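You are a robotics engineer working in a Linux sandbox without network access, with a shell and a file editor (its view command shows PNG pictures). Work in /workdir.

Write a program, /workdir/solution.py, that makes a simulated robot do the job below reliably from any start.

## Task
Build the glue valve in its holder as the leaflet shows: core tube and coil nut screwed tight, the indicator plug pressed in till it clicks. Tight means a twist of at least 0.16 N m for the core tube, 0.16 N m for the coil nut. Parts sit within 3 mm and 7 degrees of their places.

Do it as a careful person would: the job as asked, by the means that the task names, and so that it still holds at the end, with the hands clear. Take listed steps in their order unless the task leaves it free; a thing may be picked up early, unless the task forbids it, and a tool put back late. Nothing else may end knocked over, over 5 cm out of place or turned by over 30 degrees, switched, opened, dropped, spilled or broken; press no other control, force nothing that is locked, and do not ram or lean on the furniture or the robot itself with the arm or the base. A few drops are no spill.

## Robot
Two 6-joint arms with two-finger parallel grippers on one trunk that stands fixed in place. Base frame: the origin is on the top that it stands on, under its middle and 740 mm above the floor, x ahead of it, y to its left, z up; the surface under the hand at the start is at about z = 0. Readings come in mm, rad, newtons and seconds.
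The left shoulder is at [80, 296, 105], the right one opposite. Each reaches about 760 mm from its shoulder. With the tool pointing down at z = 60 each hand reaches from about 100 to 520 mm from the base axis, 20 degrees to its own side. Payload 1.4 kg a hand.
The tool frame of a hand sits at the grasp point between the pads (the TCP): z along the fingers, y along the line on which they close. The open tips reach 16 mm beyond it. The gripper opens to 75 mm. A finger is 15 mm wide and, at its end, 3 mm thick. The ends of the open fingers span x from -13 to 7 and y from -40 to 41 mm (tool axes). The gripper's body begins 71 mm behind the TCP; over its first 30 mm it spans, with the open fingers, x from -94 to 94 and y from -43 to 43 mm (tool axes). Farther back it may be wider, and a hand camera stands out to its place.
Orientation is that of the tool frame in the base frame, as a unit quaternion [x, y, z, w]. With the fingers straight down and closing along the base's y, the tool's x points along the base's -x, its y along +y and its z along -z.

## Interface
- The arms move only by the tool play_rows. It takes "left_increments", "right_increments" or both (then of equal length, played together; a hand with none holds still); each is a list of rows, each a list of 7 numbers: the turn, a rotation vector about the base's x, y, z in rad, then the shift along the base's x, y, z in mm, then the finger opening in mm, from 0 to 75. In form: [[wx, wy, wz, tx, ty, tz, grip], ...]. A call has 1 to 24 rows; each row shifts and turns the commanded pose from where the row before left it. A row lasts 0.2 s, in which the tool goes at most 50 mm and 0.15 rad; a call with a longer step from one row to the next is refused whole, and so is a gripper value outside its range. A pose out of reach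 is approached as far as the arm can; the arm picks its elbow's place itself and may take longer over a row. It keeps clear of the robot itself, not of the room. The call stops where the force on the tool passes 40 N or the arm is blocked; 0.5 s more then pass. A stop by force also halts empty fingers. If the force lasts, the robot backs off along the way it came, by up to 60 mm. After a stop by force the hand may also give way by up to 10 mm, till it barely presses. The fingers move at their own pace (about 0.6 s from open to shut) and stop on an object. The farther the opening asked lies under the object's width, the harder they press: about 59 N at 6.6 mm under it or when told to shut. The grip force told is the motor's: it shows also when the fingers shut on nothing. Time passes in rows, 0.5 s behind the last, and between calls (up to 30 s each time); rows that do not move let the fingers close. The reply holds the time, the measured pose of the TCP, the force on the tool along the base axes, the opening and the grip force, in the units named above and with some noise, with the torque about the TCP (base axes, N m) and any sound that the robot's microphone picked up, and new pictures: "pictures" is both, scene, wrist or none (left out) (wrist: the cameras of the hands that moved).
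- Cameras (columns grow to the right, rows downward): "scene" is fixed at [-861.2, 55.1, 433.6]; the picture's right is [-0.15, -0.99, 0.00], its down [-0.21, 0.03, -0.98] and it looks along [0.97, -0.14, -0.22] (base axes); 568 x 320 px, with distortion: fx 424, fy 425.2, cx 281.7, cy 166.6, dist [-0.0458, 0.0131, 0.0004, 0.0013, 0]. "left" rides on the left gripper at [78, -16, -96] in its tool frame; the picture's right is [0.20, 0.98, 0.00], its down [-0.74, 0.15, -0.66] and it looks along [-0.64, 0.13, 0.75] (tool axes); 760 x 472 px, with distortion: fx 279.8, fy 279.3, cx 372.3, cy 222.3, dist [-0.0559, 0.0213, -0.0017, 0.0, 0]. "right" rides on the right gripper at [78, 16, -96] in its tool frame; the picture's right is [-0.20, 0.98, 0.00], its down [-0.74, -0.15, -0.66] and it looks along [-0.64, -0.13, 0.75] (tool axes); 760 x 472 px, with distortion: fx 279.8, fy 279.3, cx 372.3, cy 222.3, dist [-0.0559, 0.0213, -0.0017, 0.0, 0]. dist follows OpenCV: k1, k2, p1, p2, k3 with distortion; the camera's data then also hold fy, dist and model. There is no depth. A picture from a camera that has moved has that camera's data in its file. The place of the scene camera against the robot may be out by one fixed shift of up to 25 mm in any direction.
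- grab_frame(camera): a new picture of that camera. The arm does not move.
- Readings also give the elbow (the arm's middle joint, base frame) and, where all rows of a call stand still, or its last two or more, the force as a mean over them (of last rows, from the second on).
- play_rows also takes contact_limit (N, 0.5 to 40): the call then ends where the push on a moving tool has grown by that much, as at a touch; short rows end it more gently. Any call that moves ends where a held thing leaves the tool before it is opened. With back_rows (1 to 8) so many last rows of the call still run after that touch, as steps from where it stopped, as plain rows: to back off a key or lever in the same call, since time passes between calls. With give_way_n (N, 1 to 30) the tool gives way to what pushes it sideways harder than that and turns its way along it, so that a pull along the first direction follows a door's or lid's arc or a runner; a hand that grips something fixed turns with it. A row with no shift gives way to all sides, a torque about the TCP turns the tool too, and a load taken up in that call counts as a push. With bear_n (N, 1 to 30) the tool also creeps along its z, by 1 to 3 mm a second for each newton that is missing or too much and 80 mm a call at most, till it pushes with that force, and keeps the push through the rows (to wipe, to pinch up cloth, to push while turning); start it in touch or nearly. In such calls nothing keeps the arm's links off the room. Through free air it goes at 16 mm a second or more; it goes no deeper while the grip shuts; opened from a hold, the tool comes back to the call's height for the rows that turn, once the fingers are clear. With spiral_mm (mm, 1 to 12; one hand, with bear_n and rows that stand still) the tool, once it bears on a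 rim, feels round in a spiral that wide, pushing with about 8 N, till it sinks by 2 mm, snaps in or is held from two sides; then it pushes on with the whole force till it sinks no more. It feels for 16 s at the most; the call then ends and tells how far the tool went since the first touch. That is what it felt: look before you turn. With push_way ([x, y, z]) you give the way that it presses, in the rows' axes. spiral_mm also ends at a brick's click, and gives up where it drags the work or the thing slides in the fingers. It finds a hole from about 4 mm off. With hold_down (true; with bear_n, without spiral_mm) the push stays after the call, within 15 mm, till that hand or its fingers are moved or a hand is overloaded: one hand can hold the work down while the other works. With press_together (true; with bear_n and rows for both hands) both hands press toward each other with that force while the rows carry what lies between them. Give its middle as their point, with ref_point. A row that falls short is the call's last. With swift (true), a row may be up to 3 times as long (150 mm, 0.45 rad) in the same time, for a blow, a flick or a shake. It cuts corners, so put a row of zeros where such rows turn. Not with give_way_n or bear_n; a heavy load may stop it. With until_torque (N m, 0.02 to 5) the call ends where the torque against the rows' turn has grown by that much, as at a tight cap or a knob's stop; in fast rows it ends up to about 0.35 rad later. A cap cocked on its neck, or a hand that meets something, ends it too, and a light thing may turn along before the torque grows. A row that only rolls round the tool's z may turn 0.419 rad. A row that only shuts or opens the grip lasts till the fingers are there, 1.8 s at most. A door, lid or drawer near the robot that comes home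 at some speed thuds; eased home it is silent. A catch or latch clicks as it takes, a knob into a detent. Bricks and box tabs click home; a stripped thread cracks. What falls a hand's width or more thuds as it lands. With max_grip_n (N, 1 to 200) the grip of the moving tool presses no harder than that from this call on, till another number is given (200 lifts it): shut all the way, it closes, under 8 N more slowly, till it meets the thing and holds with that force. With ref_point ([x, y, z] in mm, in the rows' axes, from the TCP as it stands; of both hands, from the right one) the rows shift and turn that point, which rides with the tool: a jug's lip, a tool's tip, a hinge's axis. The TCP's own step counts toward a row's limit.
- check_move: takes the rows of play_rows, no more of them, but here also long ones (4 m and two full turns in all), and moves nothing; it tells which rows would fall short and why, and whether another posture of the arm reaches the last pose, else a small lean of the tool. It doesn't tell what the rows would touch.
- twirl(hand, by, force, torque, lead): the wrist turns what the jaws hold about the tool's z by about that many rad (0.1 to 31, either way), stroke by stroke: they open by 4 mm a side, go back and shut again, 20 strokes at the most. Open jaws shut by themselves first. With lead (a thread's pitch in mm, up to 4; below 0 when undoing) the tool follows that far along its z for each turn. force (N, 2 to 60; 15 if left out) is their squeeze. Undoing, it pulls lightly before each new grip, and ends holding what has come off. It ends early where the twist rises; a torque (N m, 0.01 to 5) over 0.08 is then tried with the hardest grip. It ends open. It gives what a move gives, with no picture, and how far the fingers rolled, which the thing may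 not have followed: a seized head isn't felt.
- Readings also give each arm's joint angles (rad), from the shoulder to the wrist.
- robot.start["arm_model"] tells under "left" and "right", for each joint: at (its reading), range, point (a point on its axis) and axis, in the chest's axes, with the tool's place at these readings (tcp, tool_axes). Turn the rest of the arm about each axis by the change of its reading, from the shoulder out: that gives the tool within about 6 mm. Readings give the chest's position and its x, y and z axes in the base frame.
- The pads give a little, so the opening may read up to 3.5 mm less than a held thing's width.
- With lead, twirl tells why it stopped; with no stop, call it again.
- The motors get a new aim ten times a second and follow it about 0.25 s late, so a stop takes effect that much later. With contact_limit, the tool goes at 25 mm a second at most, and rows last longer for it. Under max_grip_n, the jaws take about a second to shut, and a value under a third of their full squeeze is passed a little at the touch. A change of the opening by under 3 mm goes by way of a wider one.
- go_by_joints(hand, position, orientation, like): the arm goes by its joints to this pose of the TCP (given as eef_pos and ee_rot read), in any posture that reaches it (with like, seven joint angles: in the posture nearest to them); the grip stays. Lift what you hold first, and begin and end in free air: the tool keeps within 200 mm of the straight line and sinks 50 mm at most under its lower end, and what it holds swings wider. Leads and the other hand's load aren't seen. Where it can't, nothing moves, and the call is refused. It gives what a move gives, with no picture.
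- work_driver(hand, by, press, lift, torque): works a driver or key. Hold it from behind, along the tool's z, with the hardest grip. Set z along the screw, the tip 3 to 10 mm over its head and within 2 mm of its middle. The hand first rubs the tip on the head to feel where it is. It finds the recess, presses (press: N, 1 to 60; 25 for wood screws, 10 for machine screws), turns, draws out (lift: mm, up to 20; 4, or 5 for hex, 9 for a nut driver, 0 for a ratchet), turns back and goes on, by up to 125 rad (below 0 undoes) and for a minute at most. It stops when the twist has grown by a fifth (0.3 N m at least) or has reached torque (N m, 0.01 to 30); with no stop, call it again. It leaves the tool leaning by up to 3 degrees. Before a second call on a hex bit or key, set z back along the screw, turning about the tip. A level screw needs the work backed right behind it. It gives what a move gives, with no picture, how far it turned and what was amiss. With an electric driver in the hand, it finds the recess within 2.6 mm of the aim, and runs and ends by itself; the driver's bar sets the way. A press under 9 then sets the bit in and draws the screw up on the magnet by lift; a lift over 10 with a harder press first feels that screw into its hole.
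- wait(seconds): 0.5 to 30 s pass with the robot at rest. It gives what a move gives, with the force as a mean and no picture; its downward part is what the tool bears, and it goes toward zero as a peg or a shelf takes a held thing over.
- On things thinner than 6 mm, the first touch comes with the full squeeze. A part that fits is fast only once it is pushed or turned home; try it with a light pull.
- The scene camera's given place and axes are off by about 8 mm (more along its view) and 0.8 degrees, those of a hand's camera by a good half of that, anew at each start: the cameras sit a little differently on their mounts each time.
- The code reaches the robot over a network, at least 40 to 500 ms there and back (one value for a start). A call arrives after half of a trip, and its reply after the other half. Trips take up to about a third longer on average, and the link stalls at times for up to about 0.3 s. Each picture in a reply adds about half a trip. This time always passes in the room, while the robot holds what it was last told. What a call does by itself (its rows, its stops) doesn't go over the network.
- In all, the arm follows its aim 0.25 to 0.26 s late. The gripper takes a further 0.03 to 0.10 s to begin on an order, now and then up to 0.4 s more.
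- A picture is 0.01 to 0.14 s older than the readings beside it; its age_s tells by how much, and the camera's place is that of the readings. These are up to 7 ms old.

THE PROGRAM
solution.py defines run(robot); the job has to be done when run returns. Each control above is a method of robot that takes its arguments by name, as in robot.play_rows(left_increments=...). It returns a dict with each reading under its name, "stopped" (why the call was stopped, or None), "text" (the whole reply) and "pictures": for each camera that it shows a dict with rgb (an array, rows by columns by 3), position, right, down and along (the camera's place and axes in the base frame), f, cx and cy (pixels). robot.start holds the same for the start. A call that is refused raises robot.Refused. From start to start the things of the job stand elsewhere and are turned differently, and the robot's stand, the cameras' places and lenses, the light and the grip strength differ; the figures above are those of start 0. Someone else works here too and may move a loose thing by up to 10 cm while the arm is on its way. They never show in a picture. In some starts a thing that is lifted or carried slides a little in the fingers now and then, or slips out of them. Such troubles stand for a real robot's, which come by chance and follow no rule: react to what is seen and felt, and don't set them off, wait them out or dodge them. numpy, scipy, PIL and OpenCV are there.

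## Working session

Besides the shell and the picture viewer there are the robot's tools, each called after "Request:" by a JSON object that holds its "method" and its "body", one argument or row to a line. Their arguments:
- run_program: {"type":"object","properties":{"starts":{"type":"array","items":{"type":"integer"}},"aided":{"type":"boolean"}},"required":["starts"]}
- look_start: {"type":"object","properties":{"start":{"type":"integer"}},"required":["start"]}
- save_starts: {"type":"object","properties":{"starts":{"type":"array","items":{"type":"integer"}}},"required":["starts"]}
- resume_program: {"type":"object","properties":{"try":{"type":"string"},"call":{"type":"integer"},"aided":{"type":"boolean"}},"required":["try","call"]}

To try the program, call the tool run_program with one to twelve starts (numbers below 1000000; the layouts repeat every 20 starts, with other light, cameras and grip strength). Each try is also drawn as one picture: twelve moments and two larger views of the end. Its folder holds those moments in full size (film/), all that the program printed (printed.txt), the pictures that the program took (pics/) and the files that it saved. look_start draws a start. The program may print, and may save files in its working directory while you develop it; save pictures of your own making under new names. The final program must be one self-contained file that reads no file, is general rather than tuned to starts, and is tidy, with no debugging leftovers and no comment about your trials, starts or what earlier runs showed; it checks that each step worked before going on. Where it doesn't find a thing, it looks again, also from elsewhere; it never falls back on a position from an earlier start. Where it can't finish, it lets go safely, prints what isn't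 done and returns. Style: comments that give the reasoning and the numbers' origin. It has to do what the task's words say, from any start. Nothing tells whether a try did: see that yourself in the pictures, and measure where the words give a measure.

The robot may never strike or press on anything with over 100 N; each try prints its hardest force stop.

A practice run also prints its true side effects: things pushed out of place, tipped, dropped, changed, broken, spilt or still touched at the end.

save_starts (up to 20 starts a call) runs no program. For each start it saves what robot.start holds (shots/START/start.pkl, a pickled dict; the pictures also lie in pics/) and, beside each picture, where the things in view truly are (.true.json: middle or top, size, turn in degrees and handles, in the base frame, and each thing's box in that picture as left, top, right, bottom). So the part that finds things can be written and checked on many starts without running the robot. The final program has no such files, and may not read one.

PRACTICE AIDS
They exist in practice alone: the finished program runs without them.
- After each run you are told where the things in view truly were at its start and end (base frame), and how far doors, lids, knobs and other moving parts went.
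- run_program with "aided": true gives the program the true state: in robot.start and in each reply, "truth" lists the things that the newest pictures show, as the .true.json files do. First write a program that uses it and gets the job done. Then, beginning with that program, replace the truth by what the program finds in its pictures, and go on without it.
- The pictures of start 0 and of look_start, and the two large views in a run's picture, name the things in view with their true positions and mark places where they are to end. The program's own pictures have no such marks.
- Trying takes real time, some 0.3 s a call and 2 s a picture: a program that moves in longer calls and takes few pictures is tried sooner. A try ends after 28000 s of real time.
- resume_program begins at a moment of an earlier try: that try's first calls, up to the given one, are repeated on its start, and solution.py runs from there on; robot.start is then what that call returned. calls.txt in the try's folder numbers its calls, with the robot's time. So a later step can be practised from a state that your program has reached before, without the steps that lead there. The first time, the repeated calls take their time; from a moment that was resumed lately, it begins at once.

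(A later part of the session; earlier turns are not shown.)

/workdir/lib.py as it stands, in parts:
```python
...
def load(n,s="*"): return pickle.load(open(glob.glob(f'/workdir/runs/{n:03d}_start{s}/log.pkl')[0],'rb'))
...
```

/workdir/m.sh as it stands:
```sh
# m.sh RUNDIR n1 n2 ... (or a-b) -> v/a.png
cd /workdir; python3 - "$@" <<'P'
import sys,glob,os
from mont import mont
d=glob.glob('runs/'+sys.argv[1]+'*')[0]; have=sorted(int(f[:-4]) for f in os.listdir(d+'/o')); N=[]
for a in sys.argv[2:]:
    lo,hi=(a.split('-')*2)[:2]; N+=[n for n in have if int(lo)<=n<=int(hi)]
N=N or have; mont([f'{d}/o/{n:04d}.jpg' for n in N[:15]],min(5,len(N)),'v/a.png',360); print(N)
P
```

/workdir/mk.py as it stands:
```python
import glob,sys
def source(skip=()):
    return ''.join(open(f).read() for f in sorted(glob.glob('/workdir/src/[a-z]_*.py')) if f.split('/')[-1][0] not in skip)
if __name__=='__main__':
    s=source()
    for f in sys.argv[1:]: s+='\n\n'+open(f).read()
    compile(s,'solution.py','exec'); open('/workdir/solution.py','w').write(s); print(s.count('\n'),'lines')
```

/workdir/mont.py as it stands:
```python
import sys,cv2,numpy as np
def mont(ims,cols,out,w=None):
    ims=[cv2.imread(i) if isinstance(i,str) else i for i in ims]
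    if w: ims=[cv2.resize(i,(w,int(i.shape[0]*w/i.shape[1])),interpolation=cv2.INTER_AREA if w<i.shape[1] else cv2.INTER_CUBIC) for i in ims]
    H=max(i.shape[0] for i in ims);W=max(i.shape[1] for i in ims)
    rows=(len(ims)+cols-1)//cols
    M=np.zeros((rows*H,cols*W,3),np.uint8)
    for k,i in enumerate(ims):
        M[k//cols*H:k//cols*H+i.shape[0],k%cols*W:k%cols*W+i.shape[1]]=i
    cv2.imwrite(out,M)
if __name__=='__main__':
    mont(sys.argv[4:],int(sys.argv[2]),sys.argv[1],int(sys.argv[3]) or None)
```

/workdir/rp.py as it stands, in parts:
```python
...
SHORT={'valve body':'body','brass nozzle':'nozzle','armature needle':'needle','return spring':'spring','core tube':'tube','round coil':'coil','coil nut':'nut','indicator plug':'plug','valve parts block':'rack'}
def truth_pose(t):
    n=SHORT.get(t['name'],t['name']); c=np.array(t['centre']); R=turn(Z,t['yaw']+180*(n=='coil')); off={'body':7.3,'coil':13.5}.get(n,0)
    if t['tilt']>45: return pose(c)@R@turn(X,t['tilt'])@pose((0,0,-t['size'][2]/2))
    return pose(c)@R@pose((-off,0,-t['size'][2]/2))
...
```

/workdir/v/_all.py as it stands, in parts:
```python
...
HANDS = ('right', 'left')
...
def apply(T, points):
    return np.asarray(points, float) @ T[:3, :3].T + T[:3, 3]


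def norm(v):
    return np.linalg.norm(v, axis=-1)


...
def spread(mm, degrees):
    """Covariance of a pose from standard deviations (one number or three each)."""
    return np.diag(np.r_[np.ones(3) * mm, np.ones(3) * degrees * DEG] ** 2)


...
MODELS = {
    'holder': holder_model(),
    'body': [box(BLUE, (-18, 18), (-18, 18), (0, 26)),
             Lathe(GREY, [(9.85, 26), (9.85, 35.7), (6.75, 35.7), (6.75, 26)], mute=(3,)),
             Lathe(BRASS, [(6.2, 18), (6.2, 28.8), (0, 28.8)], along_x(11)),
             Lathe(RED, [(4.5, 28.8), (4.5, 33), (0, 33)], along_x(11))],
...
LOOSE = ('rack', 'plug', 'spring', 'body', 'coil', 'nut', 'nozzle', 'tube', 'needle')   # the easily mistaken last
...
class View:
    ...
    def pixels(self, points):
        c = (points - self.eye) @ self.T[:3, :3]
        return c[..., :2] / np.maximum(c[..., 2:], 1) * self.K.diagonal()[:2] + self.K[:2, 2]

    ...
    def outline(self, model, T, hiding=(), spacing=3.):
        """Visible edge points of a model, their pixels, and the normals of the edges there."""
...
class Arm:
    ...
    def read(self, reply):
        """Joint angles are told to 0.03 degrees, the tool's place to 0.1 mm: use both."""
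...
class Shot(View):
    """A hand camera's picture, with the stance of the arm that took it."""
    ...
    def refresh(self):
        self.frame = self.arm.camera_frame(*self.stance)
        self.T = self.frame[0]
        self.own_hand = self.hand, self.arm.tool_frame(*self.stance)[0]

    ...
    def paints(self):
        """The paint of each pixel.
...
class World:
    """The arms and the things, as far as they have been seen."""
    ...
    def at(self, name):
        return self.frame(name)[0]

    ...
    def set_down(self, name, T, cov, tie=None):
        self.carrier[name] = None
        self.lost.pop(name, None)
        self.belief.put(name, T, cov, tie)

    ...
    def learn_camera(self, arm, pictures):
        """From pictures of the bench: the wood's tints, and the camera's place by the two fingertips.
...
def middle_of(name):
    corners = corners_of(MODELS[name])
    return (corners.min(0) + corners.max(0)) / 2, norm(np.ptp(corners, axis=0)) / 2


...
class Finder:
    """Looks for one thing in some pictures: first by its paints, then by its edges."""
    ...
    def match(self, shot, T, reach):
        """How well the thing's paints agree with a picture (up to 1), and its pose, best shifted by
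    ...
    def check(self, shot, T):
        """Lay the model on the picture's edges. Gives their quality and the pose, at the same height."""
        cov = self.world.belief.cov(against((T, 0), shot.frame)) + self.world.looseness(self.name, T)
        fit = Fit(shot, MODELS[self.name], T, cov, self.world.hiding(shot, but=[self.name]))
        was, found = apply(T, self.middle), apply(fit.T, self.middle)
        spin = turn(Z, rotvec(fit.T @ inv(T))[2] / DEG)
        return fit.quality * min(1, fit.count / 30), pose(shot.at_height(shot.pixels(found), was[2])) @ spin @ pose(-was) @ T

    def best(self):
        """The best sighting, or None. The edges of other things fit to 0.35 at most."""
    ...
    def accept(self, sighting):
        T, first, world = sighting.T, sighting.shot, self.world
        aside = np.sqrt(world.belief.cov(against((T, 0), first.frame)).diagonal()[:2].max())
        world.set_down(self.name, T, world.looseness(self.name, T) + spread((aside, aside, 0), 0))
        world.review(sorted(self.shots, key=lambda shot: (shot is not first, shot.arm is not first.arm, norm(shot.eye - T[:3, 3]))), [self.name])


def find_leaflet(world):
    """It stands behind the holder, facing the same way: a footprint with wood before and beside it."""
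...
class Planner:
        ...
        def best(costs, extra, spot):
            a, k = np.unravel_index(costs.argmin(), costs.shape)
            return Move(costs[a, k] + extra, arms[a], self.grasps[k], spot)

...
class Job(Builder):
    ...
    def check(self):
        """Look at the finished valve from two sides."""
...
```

```bash
cd /workdir && sed -n 78,86p runs/035_start5/trace.txt | cut -c1-260; ./m.sh 035_start5 229-262; grep -n "nee\|needle" runs/035_start5/trace.txt | sed -n 1,30p | cut -c1-240
```

```text
241 l insert spring hol=0.66/1.8 spr=0.68/1.2 nee=0.64/0.6 | xy [-1.63  1.86] depth 5.0 sd [0.78 0.66 2.16] z 80.1 tilt 5.1 | true [324, 30, 87] foot 78 tilt 2 yaw 55
243 l insert spring hol=0.58/0.9 nee=0.42/1.0 spr=0.66/0.2 | xy [-0.51  0.53] depth 5.1 sd [0.76 0.62 1.92] z 79.9 tilt 0.9 | true [323, 30, 88] foot 78 tilt 4 yaw 52
247 bring (no spring)
lookout [nan nan nan] None
lookout [nan nan nan] None
*** spring: the spring did not stay in the valve
lookout [nan nan nan] None
lookout [nan nan nan] None
find spring 1 None ([322.0, 29.0, 87.0], 4)
[229, 236, 239, 241, 243, 247, 254, 258, 262]
10:find needle 12 (np.float64(1.95), np.int64(3), array([ 329., -116.,    6.]), np.float64(0.0)) ([331.0, -115.0, 6.0], 90)
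44:CHECKPOINT needle 130
45:*** plan needle 13.8 right lean 90.0 at [ 323. -141.    6.] [ 298. -137.    6.]
46:137 r expect needle hol=0.66/1.7 nee=0.57/1.0 |  z 6.3 tilt 90.0 | true [331, -115, 6] foot 0 tilt 90 yaw 166
47:140 r expect needle hol=0.65/2.7 nee=0.51/0.7 |  z 6.3 tilt 90.0 | true [331, -115, 6] foot 0 tilt 90 yaw 166
48:144 r expect needle hol=0.63/1.8 nee=0.43/1.0 |  z 6.3 tilt 90.0 | true [331, -115, 6] foot 0 tilt 90 yaw 166
49:146 r take needle hol=0.67/1.9 nee=0.36/0.9 |  z 6.4 tilt 90.2 | true [331, -115, 7] foot 0 tilt 90 yaw 166
50:148 r expect needle hol=0.73/1.8 nee=0.35/0.7 |  z 36.8 tilt 90.4 | true [332, -114, 36] foot 30 tilt 90 yaw 166
51:152 r put_down needle hol=0.70/3.3 nee=0.39/0.5 |  z 17.0 tilt 90.2 | true [279, -121, 17] foot 11 tilt 90 yaw -132
52:154 r put_down needle hol=0.69/2.3 nee=0.39/0.4 |  z 5.8 tilt 90.4 | true [279, -120, 6] foot 0 tilt 90 yaw -132
53:158 r put_down needle hol=0.71/1.5 nee=0.41/0.4 |  z 6.2 tilt 90.9 | true [279, -120, 6] foot 0 tilt 90 yaw -132
54:plan needle 9.9 left lean -60.0 at [ 296. -138.    6.] None
55:165 l expect needle hol=0.53/1.8 nee=0.58/0.6 |  z 5.8 tilt 90.4 | true [279, -120, 6] foot 0 tilt 90 yaw -132
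56:168 l expect needle hol=0.47/1.4 nee=0.63/1.1 |  z 5.8 tilt 89.6 | true [279, -120, 6] foot 0 tilt 90 yaw -132
57:173 l expect needle hol=0.49/1.7 nee=0.65/1.0 |  z 5.8 tilt 89.4 | true [279, -120, 6] foot 0 tilt 90 yaw -132
58:175 l take needle hol=0.48/1.3 nee=0.63/0.5 |  z 5.7 tilt 89.1 | true [279, -120, 6] foot -1 tilt 90 yaw -132
59:177 l expect needle hol=0.53/1.1 nee=0.64/0.3 |  z 34.5 tilt 88.8 | true [279, -119, 35] foot 28 tilt 90 yaw -132
60:181 l expect needle hol=0.64/1.8 nee=0.63/0.6 bod=0.56/1.1 | xy [-1.54 -2.52] depth -24.8 sd [0.4  0.37 0.79] z 70.4 tilt 1.0 | true [322, 31, 94] foot 70 tilt 1 yaw -36
61:191 l hover needle hol=0.70/1.0 nee=0.61/0.5 bod=0.53/1.0 | xy [-0.21  0.83] depth -2.0 sd [0.34 0.33 0.78] z 47.6 tilt 0.9 | true [325, 30, 72] foot 48 tilt 2 yaw -36
62:198 l hover needle hol=0.70/1.6 bod=0.55/1.2 nee=0.59/0.4 | xy [-0.51  0.32] depth -1.6 sd [0.33 0.31 0.76] z 47.3 tilt 0.7 | true [325, 30, 72] foot 47 tilt 2 yaw -36
63:202 l hover needle hol=0.70/1.0 bod=0.50/0.7 nee=0.55/0.4 | xy [0.32 0.55] depth -3.3 sd [0.32 0.31 0.74] z 48.9 tilt 0.6 | true [325, 29, 73] foot 49 tilt 1 yaw -36
64:204 l insert needle hol=0.69/0.7 bod=0.49/0.9 nee=0.55/0.4 | xy [ 0.59 -0.51] depth 4.1 sd [0.32 0.29 0.73] z 41.6 tilt 1.2 | true [324, 29, 66] foot 42 tilt 1 yaw -36
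65:206 l insert needle hol=0.69/0.5 bod=0.48/0.7 nee=0.55/0.4 | xy [ 0.58 -0.5 ] depth 4.0 sd [0.31 0.29 0.72] z 41.7 tilt 0.7 | true [324, 29, 66] foot 42 tilt 0 yaw -36
66:210 bring (no needle)
67:*** ok needle 210 38.0 1
75:229 l expect spring hol=0.68/1.0 spr=0.67/0.2 nee=0.66/0.4 | xy [-0.62 -0.28] depth -12.7 sd [0.58 0.63 1.18] z 97.9 tilt 0.1 | true [324, 31, 107] foot 98 tilt 0 yaw 55
76:236 l hover spring hol=0.68/1.2 spr=0.61/0.2 nee=0.61/0.2 | xy [ 0.9  -0.34] depth -3.4 sd [0.45 0.53 1.17] z 88.5 tilt 0.5 | true [324, 29, 98] foot 89 tilt 1 yaw 56
77:239 l hover spring hol=0.69/1.0 spr=0.66/0.2 nee=0.69/0.7 | xy [-0.    0.25] depth -3.3 sd [0.41 0.5  1.13] z 88.3 tilt 0.2 | true [324, 30, 98] foot 89 tilt 0 yaw 55
78:241 l insert spring hol=0.66/1.8 spr=0.68/1.2 nee=0.64/0.6 | xy [-1.63  1.86] depth 5.0 sd [0.78 0.66 2.16] z 80.1 tilt 5.1 | true [324, 30, 87] foot 78 tilt 2 yaw 55
79:243 l insert spring hol=0.58/0.9 nee=0.42/1.0 spr=0.66/0.2 | xy [-0.51  0.53] depth 5.1 sd [0.76 0.62 1.92] z 79.9 tilt 0.9 | true [323, 30, 88] foot 78 tilt 4 yaw 52
```

View /workdir/v/a.png

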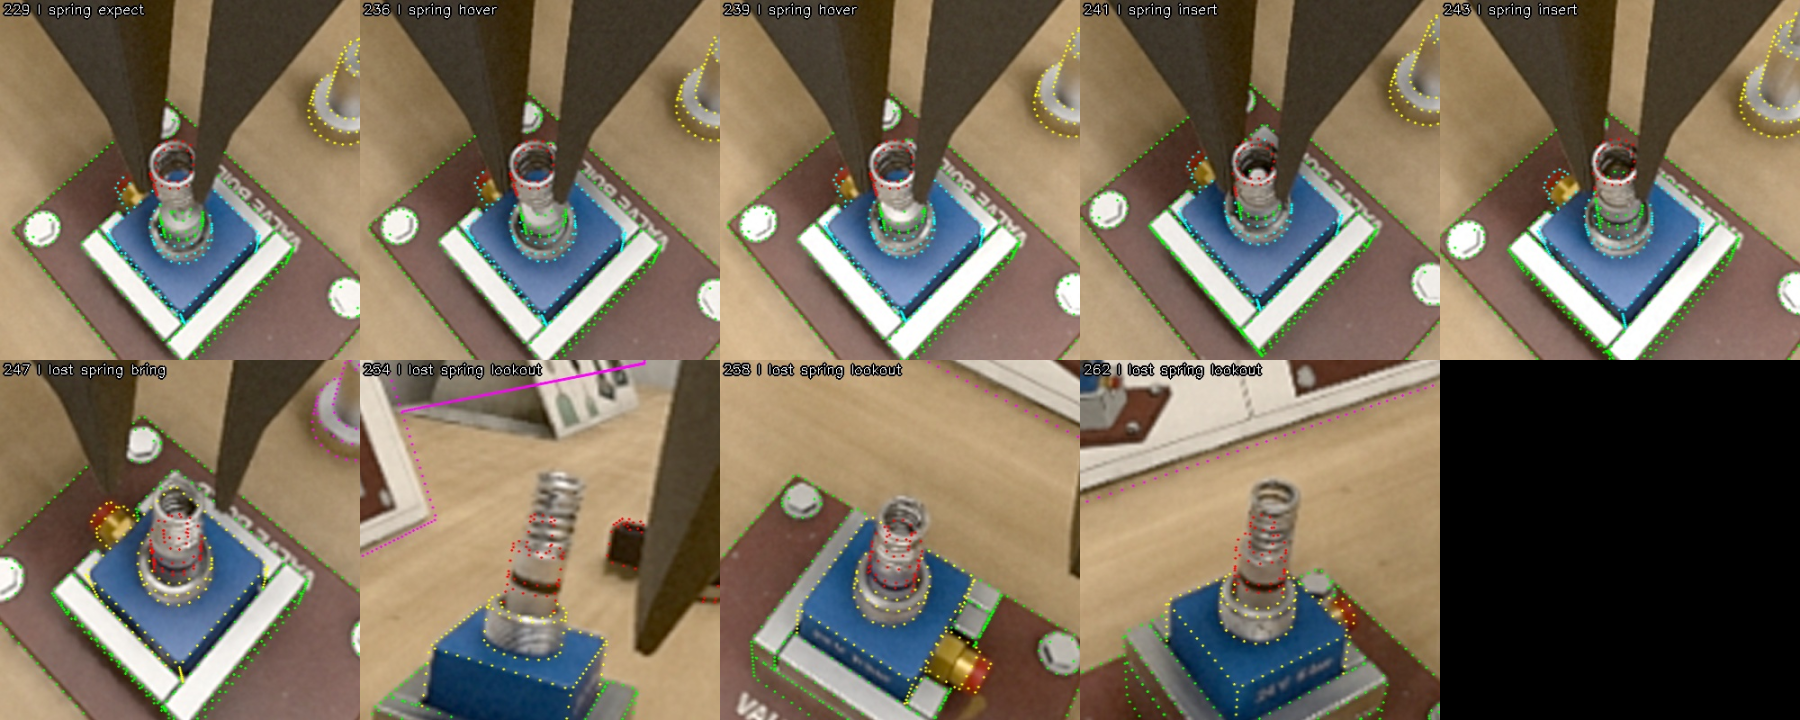

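```bash
cd /workdir && cat runs/035_start13/trace.txt | cut -c1-200; cat rp.py lib.py | head -60; ls runs/035_start13 runs/035_start13/pics | head -50; cat x2.py
```

```text
find holder 12 (np.float64(2.51), np.int64(3), array([378., 132.,  18.]), np.float64(1.0)) None
find rack 12 (np.float64(1.84), np.int64(3), array([312., 341.,  15.]), np.float64(1.0)) ([313.0, 336.0, 15.0], 0)
find plug 12 (np.float64(1.41), np.int64(3), array([310., 275.,  38.]), np.float64(1.0)) ([310.0, 271.0, 39.0], 0)
find spring 12 (np.float64(1.53), np.int64(3), array([311., 318.,  33.]), np.float64(1.0)) ([312.0, 315.0, 33.0], 0)
find body 12 (np.float64(2.27), np.int64(3), array([432., 290.,  18.]), np.float64(1.0)) ([434.0, 285.0, 18.0], 0)
find coil 12 (np.float64(1.48), np.int64(3), array([423.,  15.,  18.]), np.float64(1.0)) ([422.0, 11.0, 18.0], 0)
find nut 12 (np.float64(2.64), np.int64(3), array([424., -85.,   5.]), np.float64(1.0)) ([423.0, -88.0, 8.0], 0)
find nozzle 12 (np.float64(0.37), np.int64(3), array([216., 289.,  17.]), np.float64(1.0)) ([217.0, 285.0, 17.0], 0)
find tube 12 None ([489.0, 70.0, 33.0], 0)
find needle 12 (np.float64(1.82), np.int64(3), array([448., 194.,   6.]), np.float64(0.0)) ([451.0, 189.0, 6.0], 90)
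find tube 12 None ([489.0, 70.0, 33.0], 0)
48 l lookout holder hol=0.60/1.4 |  z 0.0 tilt 0.1
lookout [376. 134.  10.] ('left', array([314., 170., 186.]))
find tube 13 None ([489.0, 70.0, 33.0], 0)
52 l lookout holder hol=0.61/1.1 |  z 0.0 tilt 0.1
lookout [286. 314.  10.] ('left', array([211., 388., 167.]))
find tube 14 None ([489.0, 70.0, 33.0], 0)
56 l lookout holder  |  z 0.0 tilt 0.1
lookout [286. 404.  10.] ('left', array([224., 367., 186.]))
find tube 15 None ([489.0, 70.0, 33.0], 0)
60 l lookout holder hol=0.58/0.6 |  z 0.0 tilt 0.1
lookout [196. 314.  10.] ('left', array([123., 313., 187.]))
find tube 16 None ([489.0, 70.0, 33.0], 0)
66 r lookout holder  |  z 0.0 tilt 0.1
lookout [ 646. -226.   10.] ('right', array([ 443., -226.,  138.]))
find tube 17 None ([489.0, 70.0, 33.0], 0)
72 l lookout holder  |  z 0.0 tilt 0.1
lookout [646. 404.  10.] ('left', array([450., 455., 137.]))
find tube 18 None ([489.0, 70.0, 33.0], 0)
77 l lookout holder  |  z 0.0 tilt 0.1
lookout [106. 494.  10.] ('left', array([105., 419., 186.]))
find tube 19 None ([489.0, 70.0, 33.0], 0)
82 l lookout holder hol=0.60/1.0 |  z 0.0 tilt 0.1
lookout [376. 134.  10.] ('left', array([314., 172., 189.]))
find tube 20 None ([489.0, 70.0, 33.0], 0)
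86 l lookout holder  |  z 0.0 tilt 0.1
lookout [376. 584.  10.] ('left', array([275., 407., 136.]))
find tube 21 None ([489.0, 70.0, 33.0], 0)
92 r lookout holder hol=0.39/1.1 |  z 0.0 tilt 0.1
lookout [ 106. -136.   10.] ('right', array([  61., -216.,  233.]))
find tube 22 None ([489.0, 70.0, 33.0], 0)
96 r lookout holder hol=0.54/1.3 |  z 0.0 tilt 0.1
lookout [466. -46.  10.] ('right', array([ 316., -132.,  178.]))
find tube 23 None ([489.0, 70.0, 33.0], 0)
102 l lookout holder hol=0.61/1.0 |  z 0.0 tilt 0.1
lookout [106. 134.  10.] ('left', array([ 70., 195., 186.]))
find tube 24 None ([489.0, 70.0, 33.0], 0)
108 r lookout holder hol=0.68/1.0 |  z 0.0 tilt 0.1
lookout [106. -46.  10.] ('right', array([ 107., -137.,  234.]))
find tube 25 None ([489.0, 70.0, 33.0], 0)
114 l lookout holder hol=0.64/1.0 |  z 0.0 tilt 0.1
lookout [286. 314.  10.] ('left', array([209., 391., 167.]))
find tube 26 None ([489.0, 70.0, 33.0], 0)
118 l lookout holder  |  z 0.0 tilt 0.1
lookout [286. 404.  10.] ('left', array([224., 366., 187.]))
find tube 27 None ([489.0, 70.0, 33.0], 0)
122 l lookout holder  |  z 0.0 tilt 0.1
lookout [196. 404.  10.] ('left', array([144., 352., 188.]))
*** Not done: body, nozzle, needle, spring, tube, coil, nut, plug (the tube is not to be found)
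*** real 457 cpu 75 sim 262.6
from lib import *
import os
SHORT={'valve body':'body','brass nozzle':'nozzle','armature needle':'needle','return spring':'spring','core tube':'tube','round coil':'coil','coil nut':'nut','indicator plug':'plug','valve parts block':'rack'}
def truth_pose(t):
    n=SHORT.get(t['name'],t['name']); c=np.array(t['centre']); R=turn(Z,t['yaw']+180*(n=='coil')); off={'body':7.3,'coil':13.5}.get(n,0)
    if t['tilt']>45: return pose(c)@R@turn(X,t['tilt'])@pose((0,0,-t['size'][2]/2))
    return pose(c)@R@pose((-off,0,-t['size'][2]/2))
def shots_of(s):
    L=survey(s); W=World(L[0]['rep']); shots=[]; P={h:[] for h in HANDS}; TR={}
    for e in L:
        for t in e['rep'].get('truth') or []: TR.setdefault(SHORT.get(t['name'],t['name']),t)
    for e in L[1:]:
        r=e['rep']
        if 'left_eef_pos' not in r: continue
        for a in W.arms.values(): a.read(r)
        for h,p in r.get('pictures',{}).items():
            if h in HANDS and W.arms[h].opening>70 and len(P[h])<6: P[h].append(p); shots.append(Shot(p,W.arms[h]))
    for h in HANDS: W.learn_camera(W.arms[h],P[h])
    return W,shots,TR
if __name__=='__main__':
    W,shots,TR=shots_of(int(sys.argv[1])); mont([cv2.rotate(sh.rgb[:,:,::-1],cv2.ROTATE_180) for sh in shots],3,'v/a.png'); print(len(shots)); print({k:(t['centre'],t['tilt']) for k,t in TR.items()})
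import mk,pickle,glob,time,sys,json
from mont import mont
_s=mk.source(); open('/workdir/v/_all.py','w').write(_s)
exec(compile(_s,'/workdir/v/_all.py','exec'))
np.set_printoptions(suppress=True,precision=2,linewidth=170)
def load(n,s="*"): return pickle.load(open(glob.glob(f'/workdir/runs/{n:03d}_start{s}/log.pkl')[0],'rb'))
def survey(s): return load(8 if s<10 else 9,s)
def draw(view,things,hiding=(),pad=14,size=420,text=None,gamma=.75):
    U=[view.outline(m,T,[t for j,t in enumerate(things) if j!=i]+list(hiding),2.5)[1] for i,(m,T) in enumerate(things)]
    u=np.vstack(U)
    if not len(u): u=np.array([[0,0],view.size])
    c=(u.min(0)+u.max(0))/2; r=int((u.max(0)-u.min(0)).max()/2+pad); k=size/(2*r); lo=c.astype(int)-r
    M=np.array([[k,0,(.5-lo[0])*k-.5],[0,k,(.5-lo[1])*k-.5]])
    im=cv2.warpAffine(np.ascontiguousarray(view.rgb[:,:,::-1]),M,(size,size),flags=cv2.INTER_CUBIC); im=(255*(im/255.)**gamma).astype(np.uint8)
    for uu,c in zip(U,[(0,255,0),(255,0,255),(0,255,255),(255,255,0),(0,0,255)]*4):
        for p in (uu-lo+.5)*k-.5: cv2.circle(im,(int(round(p[0]*4)),int(round(p[1]*4))),3,c,-1,cv2.LINE_AA,2)
    im=cv2.rotate(im,cv2.ROTATE_180)
    if text: cv2.putText(im,str(text),(3,15),0,.5,(0,0,0),3); cv2.putText(im,str(text),(3,15),0,.5,(255,255,255),1)
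    return im
runs/035_start13:
calls.txt
film
film.png
first.pkl
log.pkl
o
pics
printed.txt
solution.py
trace.txt

runs/035_start13/pics:
000_left.json
000_left.png
000_right.json
000_right.png
000_scene.json
000_scene.png
008_right.json
008_right.png
012_right.json
012_right.png
016_right.json
016_right.png
019_right.json
019_right.png
023_right.json
023_right.png
027_right.json
027_right.png
033_left.json
033_left.png
037_left.json
037_left.png
040_left.json
040_left.png
044_left.json
044_left.png
048_left.json
048_left.png
052_left.json
052_left.png
059_left.json
059_left.png
065_left.json
065_left.png
070_left.json
070_left.png
075_left.json
from rp import *
from multiprocessing import Pool
TP={r[0]:r[2] for r in pickle.load(open('v/tints.pkl','rb'))}
COL=np.array([(120,170,200),(255,60,0),(0,220,255),(255,255,255),(0,0,0),(0,0,255),(90,90,90)],np.uint8)
def err(n,T,U):
    m=middle_of(n)[0]; d=norm(apply(T,m)-apply(U,m))
    if n in ROUND: a=angle_between(T[:3,2],U[:3,2])
    else:
        a=norm(rotvec(T@inv(U)))/DEG
        if n in('rack','plug'): a=min(a,norm(rotvec(T@turn(Z,180)@inv(U)))/DEG)
    return d,a
def one(s):
    cv2.setNumThreads(1); W,shots,TR=shots_of(s); t0=time.time(); W.shots=shots; out=f'{s}:'
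    for n in ['holder','rack','plug','spring','body','coil','nut','nozzle','tube','needle']:
        F=Finder(W,n,shots,*(((300,0),600) if n=='holder' else (W.at('holder')[:2,3],450))); U=TP[s][n] if n=='holder' else truth_pose(TR[n]) if n in TR else None
        if not (B:=F.best()): out+=f' {n} NONE'; continue
        F.accept(B); T=B.T; c=(0,B.merit,0,B.views,T,B.shot); C=[]
        if n=='holder':
            sc,L=0,find_leaflet(W); W.set_down('leaflet',L,spread(1,1)); e=err('leaflet',L,truth_pose(TR['leaflet'])); out+=f' leaf {sc:.2f} {e[0]:.0f} {e[1]:.0f}'
        e=err(n,W.at(n),U) if U is not None else (999,999); ratio=C[1][0]/c[0] if len(C)>1 else 0
        if e[0]>30 or e[1]>30:
            sh=c[5]; sh.refresh(); m=apply(T,middle_of(n)[0]); u=sh.pixels(m).astype(int); r=45; ims=[]
            for im in (sh.rgb[:,:,::-1].copy(),COL[F.paints[sh]]):
                im=cv2.resize(cv2.copyMakeBorder(im,99,99,99,99,0)[max(u[1]+99-r,0):u[1]+99+r,max(u[0]+99-r,0):u[0]+99+r],(180,180),interpolation=cv2.INTER_NEAREST)
                for p in ((sh.outline(MODELS[n],T)[1]-u+r+.5)*2).astype(int): cv2.circle(im,tuple(map(int,p)),0,(0,255,0))
                ims.append(cv2.rotate(im,cv2.ROTATE_180))
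            im=np.hstack(ims); cv2.putText(im,f'{s} {n} {m[0]:.0f},{m[1]:.0f}',(2,12),0,.45,(255,0,255),1); cv2.imwrite(f'v/bad_{s:02d}_{n}.png',im)
        out+=f' {n[:4]}{c[3]}'+(f' BAD({e[0]:.0f},{e[1]:.0f},r{ratio:.2f})' if e[0]>20 or e[1]>10 else '')
    print(out,round(time.time()-t0),flush=True)
if __name__=='__main__':
    os.system('rm -f v/bad_*'); Pool(2).map(one,[int(a) for a in sys.argv[1:]] or range(20),1)
    if B:=sorted(glob.glob('v/bad_*')): mont(B,4,'v/a.png')
```

```bash
cd /workdir && cat > a1.py <<'E'
from rp import *
def shots_from(n,s,upto=9999):
    L=load(n,s); W=World(L[0]['rep']); shots=[]; P={h:[] for h in HANDS}; TR={}
    for e in L:
        for t in e['rep'].get('truth') or []: TR.setdefault(SHORT.get(t['name'],t['name']),t)
    for i,e in enumerate(L[1:upto]):
        r=e['rep']
        if 'left_eef_pos' not in r: continue
        for a in W.arms.values(): a.read(r)
        for h,p in r.get('pictures',{}).items():
            if h in HANDS:
                if p['rgb'].ndim!=3: p['rgb']=cv2.imdecode(p['rgb'],1)
                shots.append(Shot(p,W.arms[h])); shots[-1].n=i+1
                if len(P[h])<6: P[h].append(p)
    for h in HANDS: W.learn_camera(W.arms[h],P[h])
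    W.shots=shots[:12]
    return W,shots,TR
COL=np.array([(120,170,200),(255,60,0),(0,220,255),(255,255,255),(0,0,0),(0,0,255),(90,90,90)],np.uint8)
def crop(sh,paint,name,T,r=40,size=200,text=''):
    sh.refresh(); m=apply(T,middle_of(name)[0]); u=sh.pixels(m).astype(int); ims=[]
    if (u<0).any() or (u>sh.size).any(): return None
    for im in (sh.rgb[:,:,::-1].copy(),COL[paint]):
        im=cv2.resize(cv2.copyMakeBorder(im,99,99,99,99,0)[u[1]+99-r:u[1]+99+r,u[0]+99-r:u[0]+99+r],(size,size),interpolation=cv2.INTER_NEAREST)
        for p in ((sh.outline(MODELS[name],T)[1]-u+r+.5)*size/2/r).astype(int): cv2.circle(im,tuple(map(int,p)),0,(0,255,0))
        ims.append(cv2.rotate(im,cv2.ROTATE_180))
    im=np.hstack(ims); cv2.putText(im,text,(2,12),0,.45,(255,0,255),1); return im
if __name__=='__main__':
    n,s,name=int(sys.argv[1]),sys.argv[2],sys.argv[3]
    W,shots,TR=shots_from(n,s)
    F=Finder(W,'holder',shots[:12],(350,0),450); F.accept(F.best()); W.set_down('leaflet',find_leaflet(W),spread(1,1))
    for x in LOOSE:
        if x==name: break
        F=Finder(W,x,shots[:12],W.at('holder')[:2,3],450); B=F.best()
        if B: F.accept(B)
    U=truth_pose(TR[name]); F=Finder(W,name,shots,W.at('holder')[:2,3],450); ims=[]
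    for sh in shots:
        sc,T=F.match(sh,U,5); q=F.check(sh,T)[0]
        im=crop(sh,F.paints[sh],name,T,text=f'{sh.n} p{sc:.2f} e{q:.2f} d{norm(sh.eye-U[:3,3]):.0f}')
        if im is not None: ims.append(im)
    mont(ims[:20],4,'v/a.png')
E
python3 a1.py 35 13 tube
```

```text
(no output)
```

View /workdir/v/a.png

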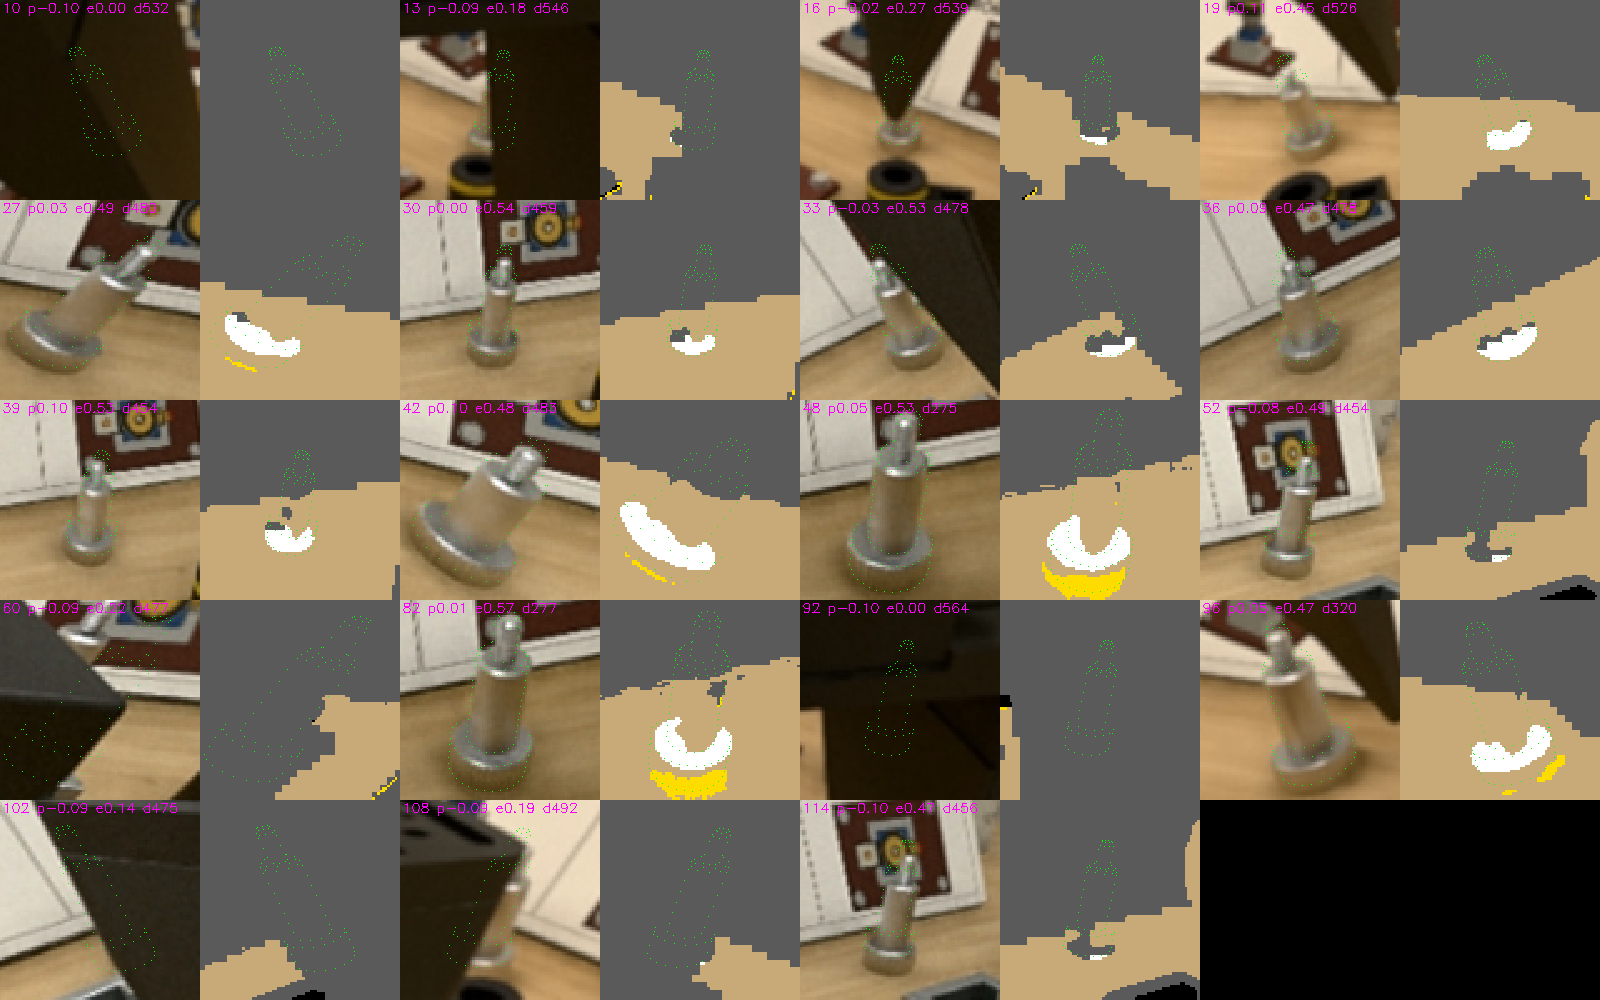

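```bash
cd /workdir && cat z3.py; python3 z3.py 35 coil 1 2 12 14 15 16; grep -n "coil\|final" runs/035_start15/trace.txt | cut -c1-230 | tail -30; grep final runs/035_*/trace.txt
```

```text
from rp import *
run=int(sys.argv[1]); name=sys.argv[2]
for s in sys.argv[3:]:
    L=load(run,s); last=None; out=[]
    for n,e in enumerate(L):
        for t in e['rep'].get('truth') or []:
            if SHORT.get(t['name'])==name and e['rep'].get('pictures'):
                v=(int(t['yaw']),int(t['foot_top_z'][0]),int(t['tilt']))
                if v!=last: out.append(f"{n}{(e['tag'] or '')[:3]}:{v[0]}/{v[1]}/{v[2]}"); last=v
    print(s,' '.join(out))
1 0:-64/0/0 533coi:-65/0/0 535coi:-65/27/0 538coi:-91/122/1 541coi:-91/121/2 558coi:-91/105/0 561coi:-91/92/2 563coi:-91/66/0 890plu:-90/66/0 895plu:-91/66/1 905plu:-92/66/0 951plu:-92/66/1 955plu:-92/66/0 960plu:-92/66/1 964plu:-92/66/0 967plu:-93/66/1 972plu:-93/66/0 975plu:-93/65/1 979plu:-93/66/0 986plu:-92/65/1 992plu:-92/66/0
2 0:166/0/0 481coi:166/26/1 484coi:-89/120/2 500coi:-88/105/0 503coi:-88/93/2 505coi:-88/66/0 546nut:-87/66/0 594nut:-88/66/0 828plu:-87/66/0 830plu:-87/66/1 836plu:-87/66/0
12 0:-136/0/0 646coi:-142/0/0 648coi:-142/25/1 651coi:-52/121/2 662coi:-47/104/1 668coi:-45/104/1 671coi:-45/93/2 673coi:-46/66/1 677coi:-46/66/0 732nut:-45/66/0 790nut:-46/66/0 855nut:-45/66/0 877nut:-46/66/0 898nut:-45/66/0 942nut:-46/66/0 1019plu:-45/66/1 1024plu:-45/66/0
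14 0:118/0/0 517coi:117/0/0 519coi:117/28/0 523coi:-90/123/1 526coi:-90/122/1 535coi:-90/105/0 542coi:-90/91/2 544coi:-90/66/0 555nut:-89/66/0 605nut:-89/66/1 609nut:-89/66/0 663nut:-90/66/0 888plu:-90/66/1 894plu:-90/66/0
15 0:-160/0/0 514coi:-160/24/1 517coi:-89/127/1 530coi:-90/103/1 534coi:-90/104/1 537coi:-90/94/2 539coi:-89/66/0 578nut:-83/66/0 674nut:-84/66/0 936plu:-83/66/1 941plu:-83/66/0
16 0:169/0/0 526coi:168/0/0 553coi:167/-8/15 558coi:166/0/0 581coi:166/25/1 585coi:-89/119/2 588coi:-89/118/2 606coi:-85/104/0 615coi:-86/104/1 618coi:-86/91/2 620coi:-85/66/1 624coi:-85/66/0 645coi:-85/124/1 648coi:-90/124/1 657coi:-90/106/0 659coi:-90/94/2 661coi:-90/66/0 669nut:-91/66/0 1022plu:-91/66/1 1028plu:-91/66/0
6:find coil 12 (np.float64(0.68), np.int64(2), array([ 127., -128.,   18.]), np.float64(1.0)) ([129.0, -122.0, 18.0], 0)
118:CHECKPOINT coil 480
119:plan coil 5.1 left lean -22.0 at [ 112. -129.    0.] None
120:*** coil: no free way for the left arm
121:find coil 1 None ([129.0, -122.0, 18.0], 0)
122:485 lookout (no coil)
124:find coil 2 (np.float64(0.51), np.int64(1), array([ 127., -124.,   18.]), np.float64(1.0)) ([129.0, -122.0, 18.0], 0)
125:492 lookout (no coil)
127:find coil 3 (np.float64(1.05), np.int64(2), array([ 124., -121.,   18.]), np.float64(1.0)) ([129.0, -122.0, 18.0], 0)
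128:plan coil 5.5 left lean 15.0 at [ 113. -127.    0.] None
129:500 l expect coil coi=0.57/1.7 |  z 0.0 tilt 0.0 | true [129, -122, 18] foot 0 tilt 0 yaw -160
130:503 l expect coil coi=0.51/1.8 |  z 0.1 tilt 0.0 | true [129, -122, 18] foot 0 tilt 0 yaw -160
131:509 l expect coil coi=0.48/1.9 |  z 0.1 tilt 0.0 | true [129, -122, 18] foot 0 tilt 0 yaw -160
132:512 l take coil coi=0.44/1.8 |  z 0.0 tilt 0.6 | true [129, -122, 18] foot 0 tilt 0 yaw -160
133:514 l expect coil coi=0.47/0.8 |  z 25.2 tilt 0.9 | true [129, -120, 42] foot 24 tilt 1 yaw -160
134:517 l expect coil hol=0.59/1.3 coi=0.50/0.5 tub=0.62/0.9 | xy [-0.82  1.3 ] depth -24.6 sd [0.43 0.48 0.58] z 126.4 tilt 0.2 | true [376, 45, 146] foot 127 tilt 1 yaw -89
135:520 r witnesses coil hol=0.48/0.8 coi=0.41/1.6 tub=0.52/0.9 | xy [-1.3   0.93] depth -25.3 sd [0.4  0.4  0.38] z 127.0 tilt 0.1 | true [376, 45, 145] foot 127 tilt 1 yaw -89
136:530 l hover coil hol=0.57/0.8 coi=0.50/0.3 tub=0.52/0.8 | xy [ 0.32 -0.4 ] depth -1.7 sd [0.32 0.36 0.52] z 103.4 tilt 0.7 | true [375, 43, 122] foot 103 tilt 1 yaw -90
137:531 r hover coil hol=0.48/0.7 tub=0.52/0.5 coi=0.44/0.9 | xy [ 0.14 -0.52] depth -2.0 sd [0.3  0.31 0.37] z 103.6 tilt 0.7 | true [375, 43, 122] foot 103 tilt 1 yaw -90
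138:534 l hover coil hol=0.57/0.8 coi=0.51/0.4 tub=0.55/0.6 | xy [-0.05  0.18] depth -2.2 sd [0.27 0.29 0.37] z 103.9 tilt 0.5 | true [375, 44, 122] foot 104 tilt 1 yaw -90
139:535 r hover coil hol=0.47/0.6 tub=0.54/0.5 coi=0.42/0.7 | xy [-0.08  0.16] depth -2.4 sd [0.27 0.28 0.32] z 104.1 tilt 0.5 | true [375, 44, 122] foot 104 tilt 1 yaw -90
140:537 l insert coil hol=0.56/1.5 coi=0.50/0.5 tub=0.51/0.4 | xy [-0.09 -0.09] depth 7.0 sd [0.24 0.26 0.37] z 94.7 tilt 1.5 | true [375, 44, 113] foot 94 tilt 2 yaw -90
141:539 l insert coil hol=0.57/0.7 coi=0.51/0.3 tub=0.56/0.8 | xy [-0.02 -0.33] depth 35.7 sd [0.23 0.27 0.33] z 66.0 tilt 0.2 | true [375, 44, 85] foot 66 tilt 0 yaw -89
142:543 bring (no coil)
143:*** ok coil 543 66.0 0
228:final ('body', np.float64(10.7), np.float64(-0.1)) ('coil', np.float64(36.1), np.float64(6.5)) ('nut', np.float64(14.5), np.float64(-74.8)) ('plug', np.float64(8.2), np.float64(0.2))
runs/035_start1/trace.txt:final ('body', np.float64(11.0), np.float64(0.5)) ('coil', np.float64(35.9), np.float64(-1.5)) ('nut', np.float64(14.3), np.float64(46.4)) ('plug', np.float64(8.2), np.float64(-0.4))
runs/035_start12/trace.txt:final ('body', np.float64(10.9), np.float64(0.2)) ('coil', np.float64(35.7), np.float64(-1.0)) ('nut', np.float64(14.1), np.float64(5.2)) ('plug', np.float64(8.4), np.float64(-0.7))
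runs/035_start14/trace.txt:final ('body', np.float64(10.9), np.float64(-0.7)) ('coil', np.float64(35.5), np.float64(-0.7)) ('nut', np.float64(14.3), np.float64(70.3)) ('plug', np.float64(8.9), np.float64(0.0))
runs/035_start15/trace.txt:final ('body', np.float64(10.7), np.float64(-0.1)) ('coil', np.float64(36.1), np.float64(6.5)) ('nut', np.float64(14.5), np.float64(-74.8)) ('plug', np.float64(8.2), np.float64(0.2))
runs/035_start16/trace.txt:final ('body', np.float64(10.9), np.float64(-1.1)) ('coil', np.float64(36.0), np.float64(-1.3)) ('nut', np.float64(14.5), np.float64(-74.9)) ('plug', np.float64(8.4), np.float64(0.0))
runs/035_start2/trace.txt:final ('body', np.float64(10.4), np.float64(-0.4)) ('coil', np.float64(36.1), np.float64(2.9)) ('nut', np.float64(14.5), np.float64(-79.3)) ('plug', np.float64(8.5), np.float64(0.4))
```

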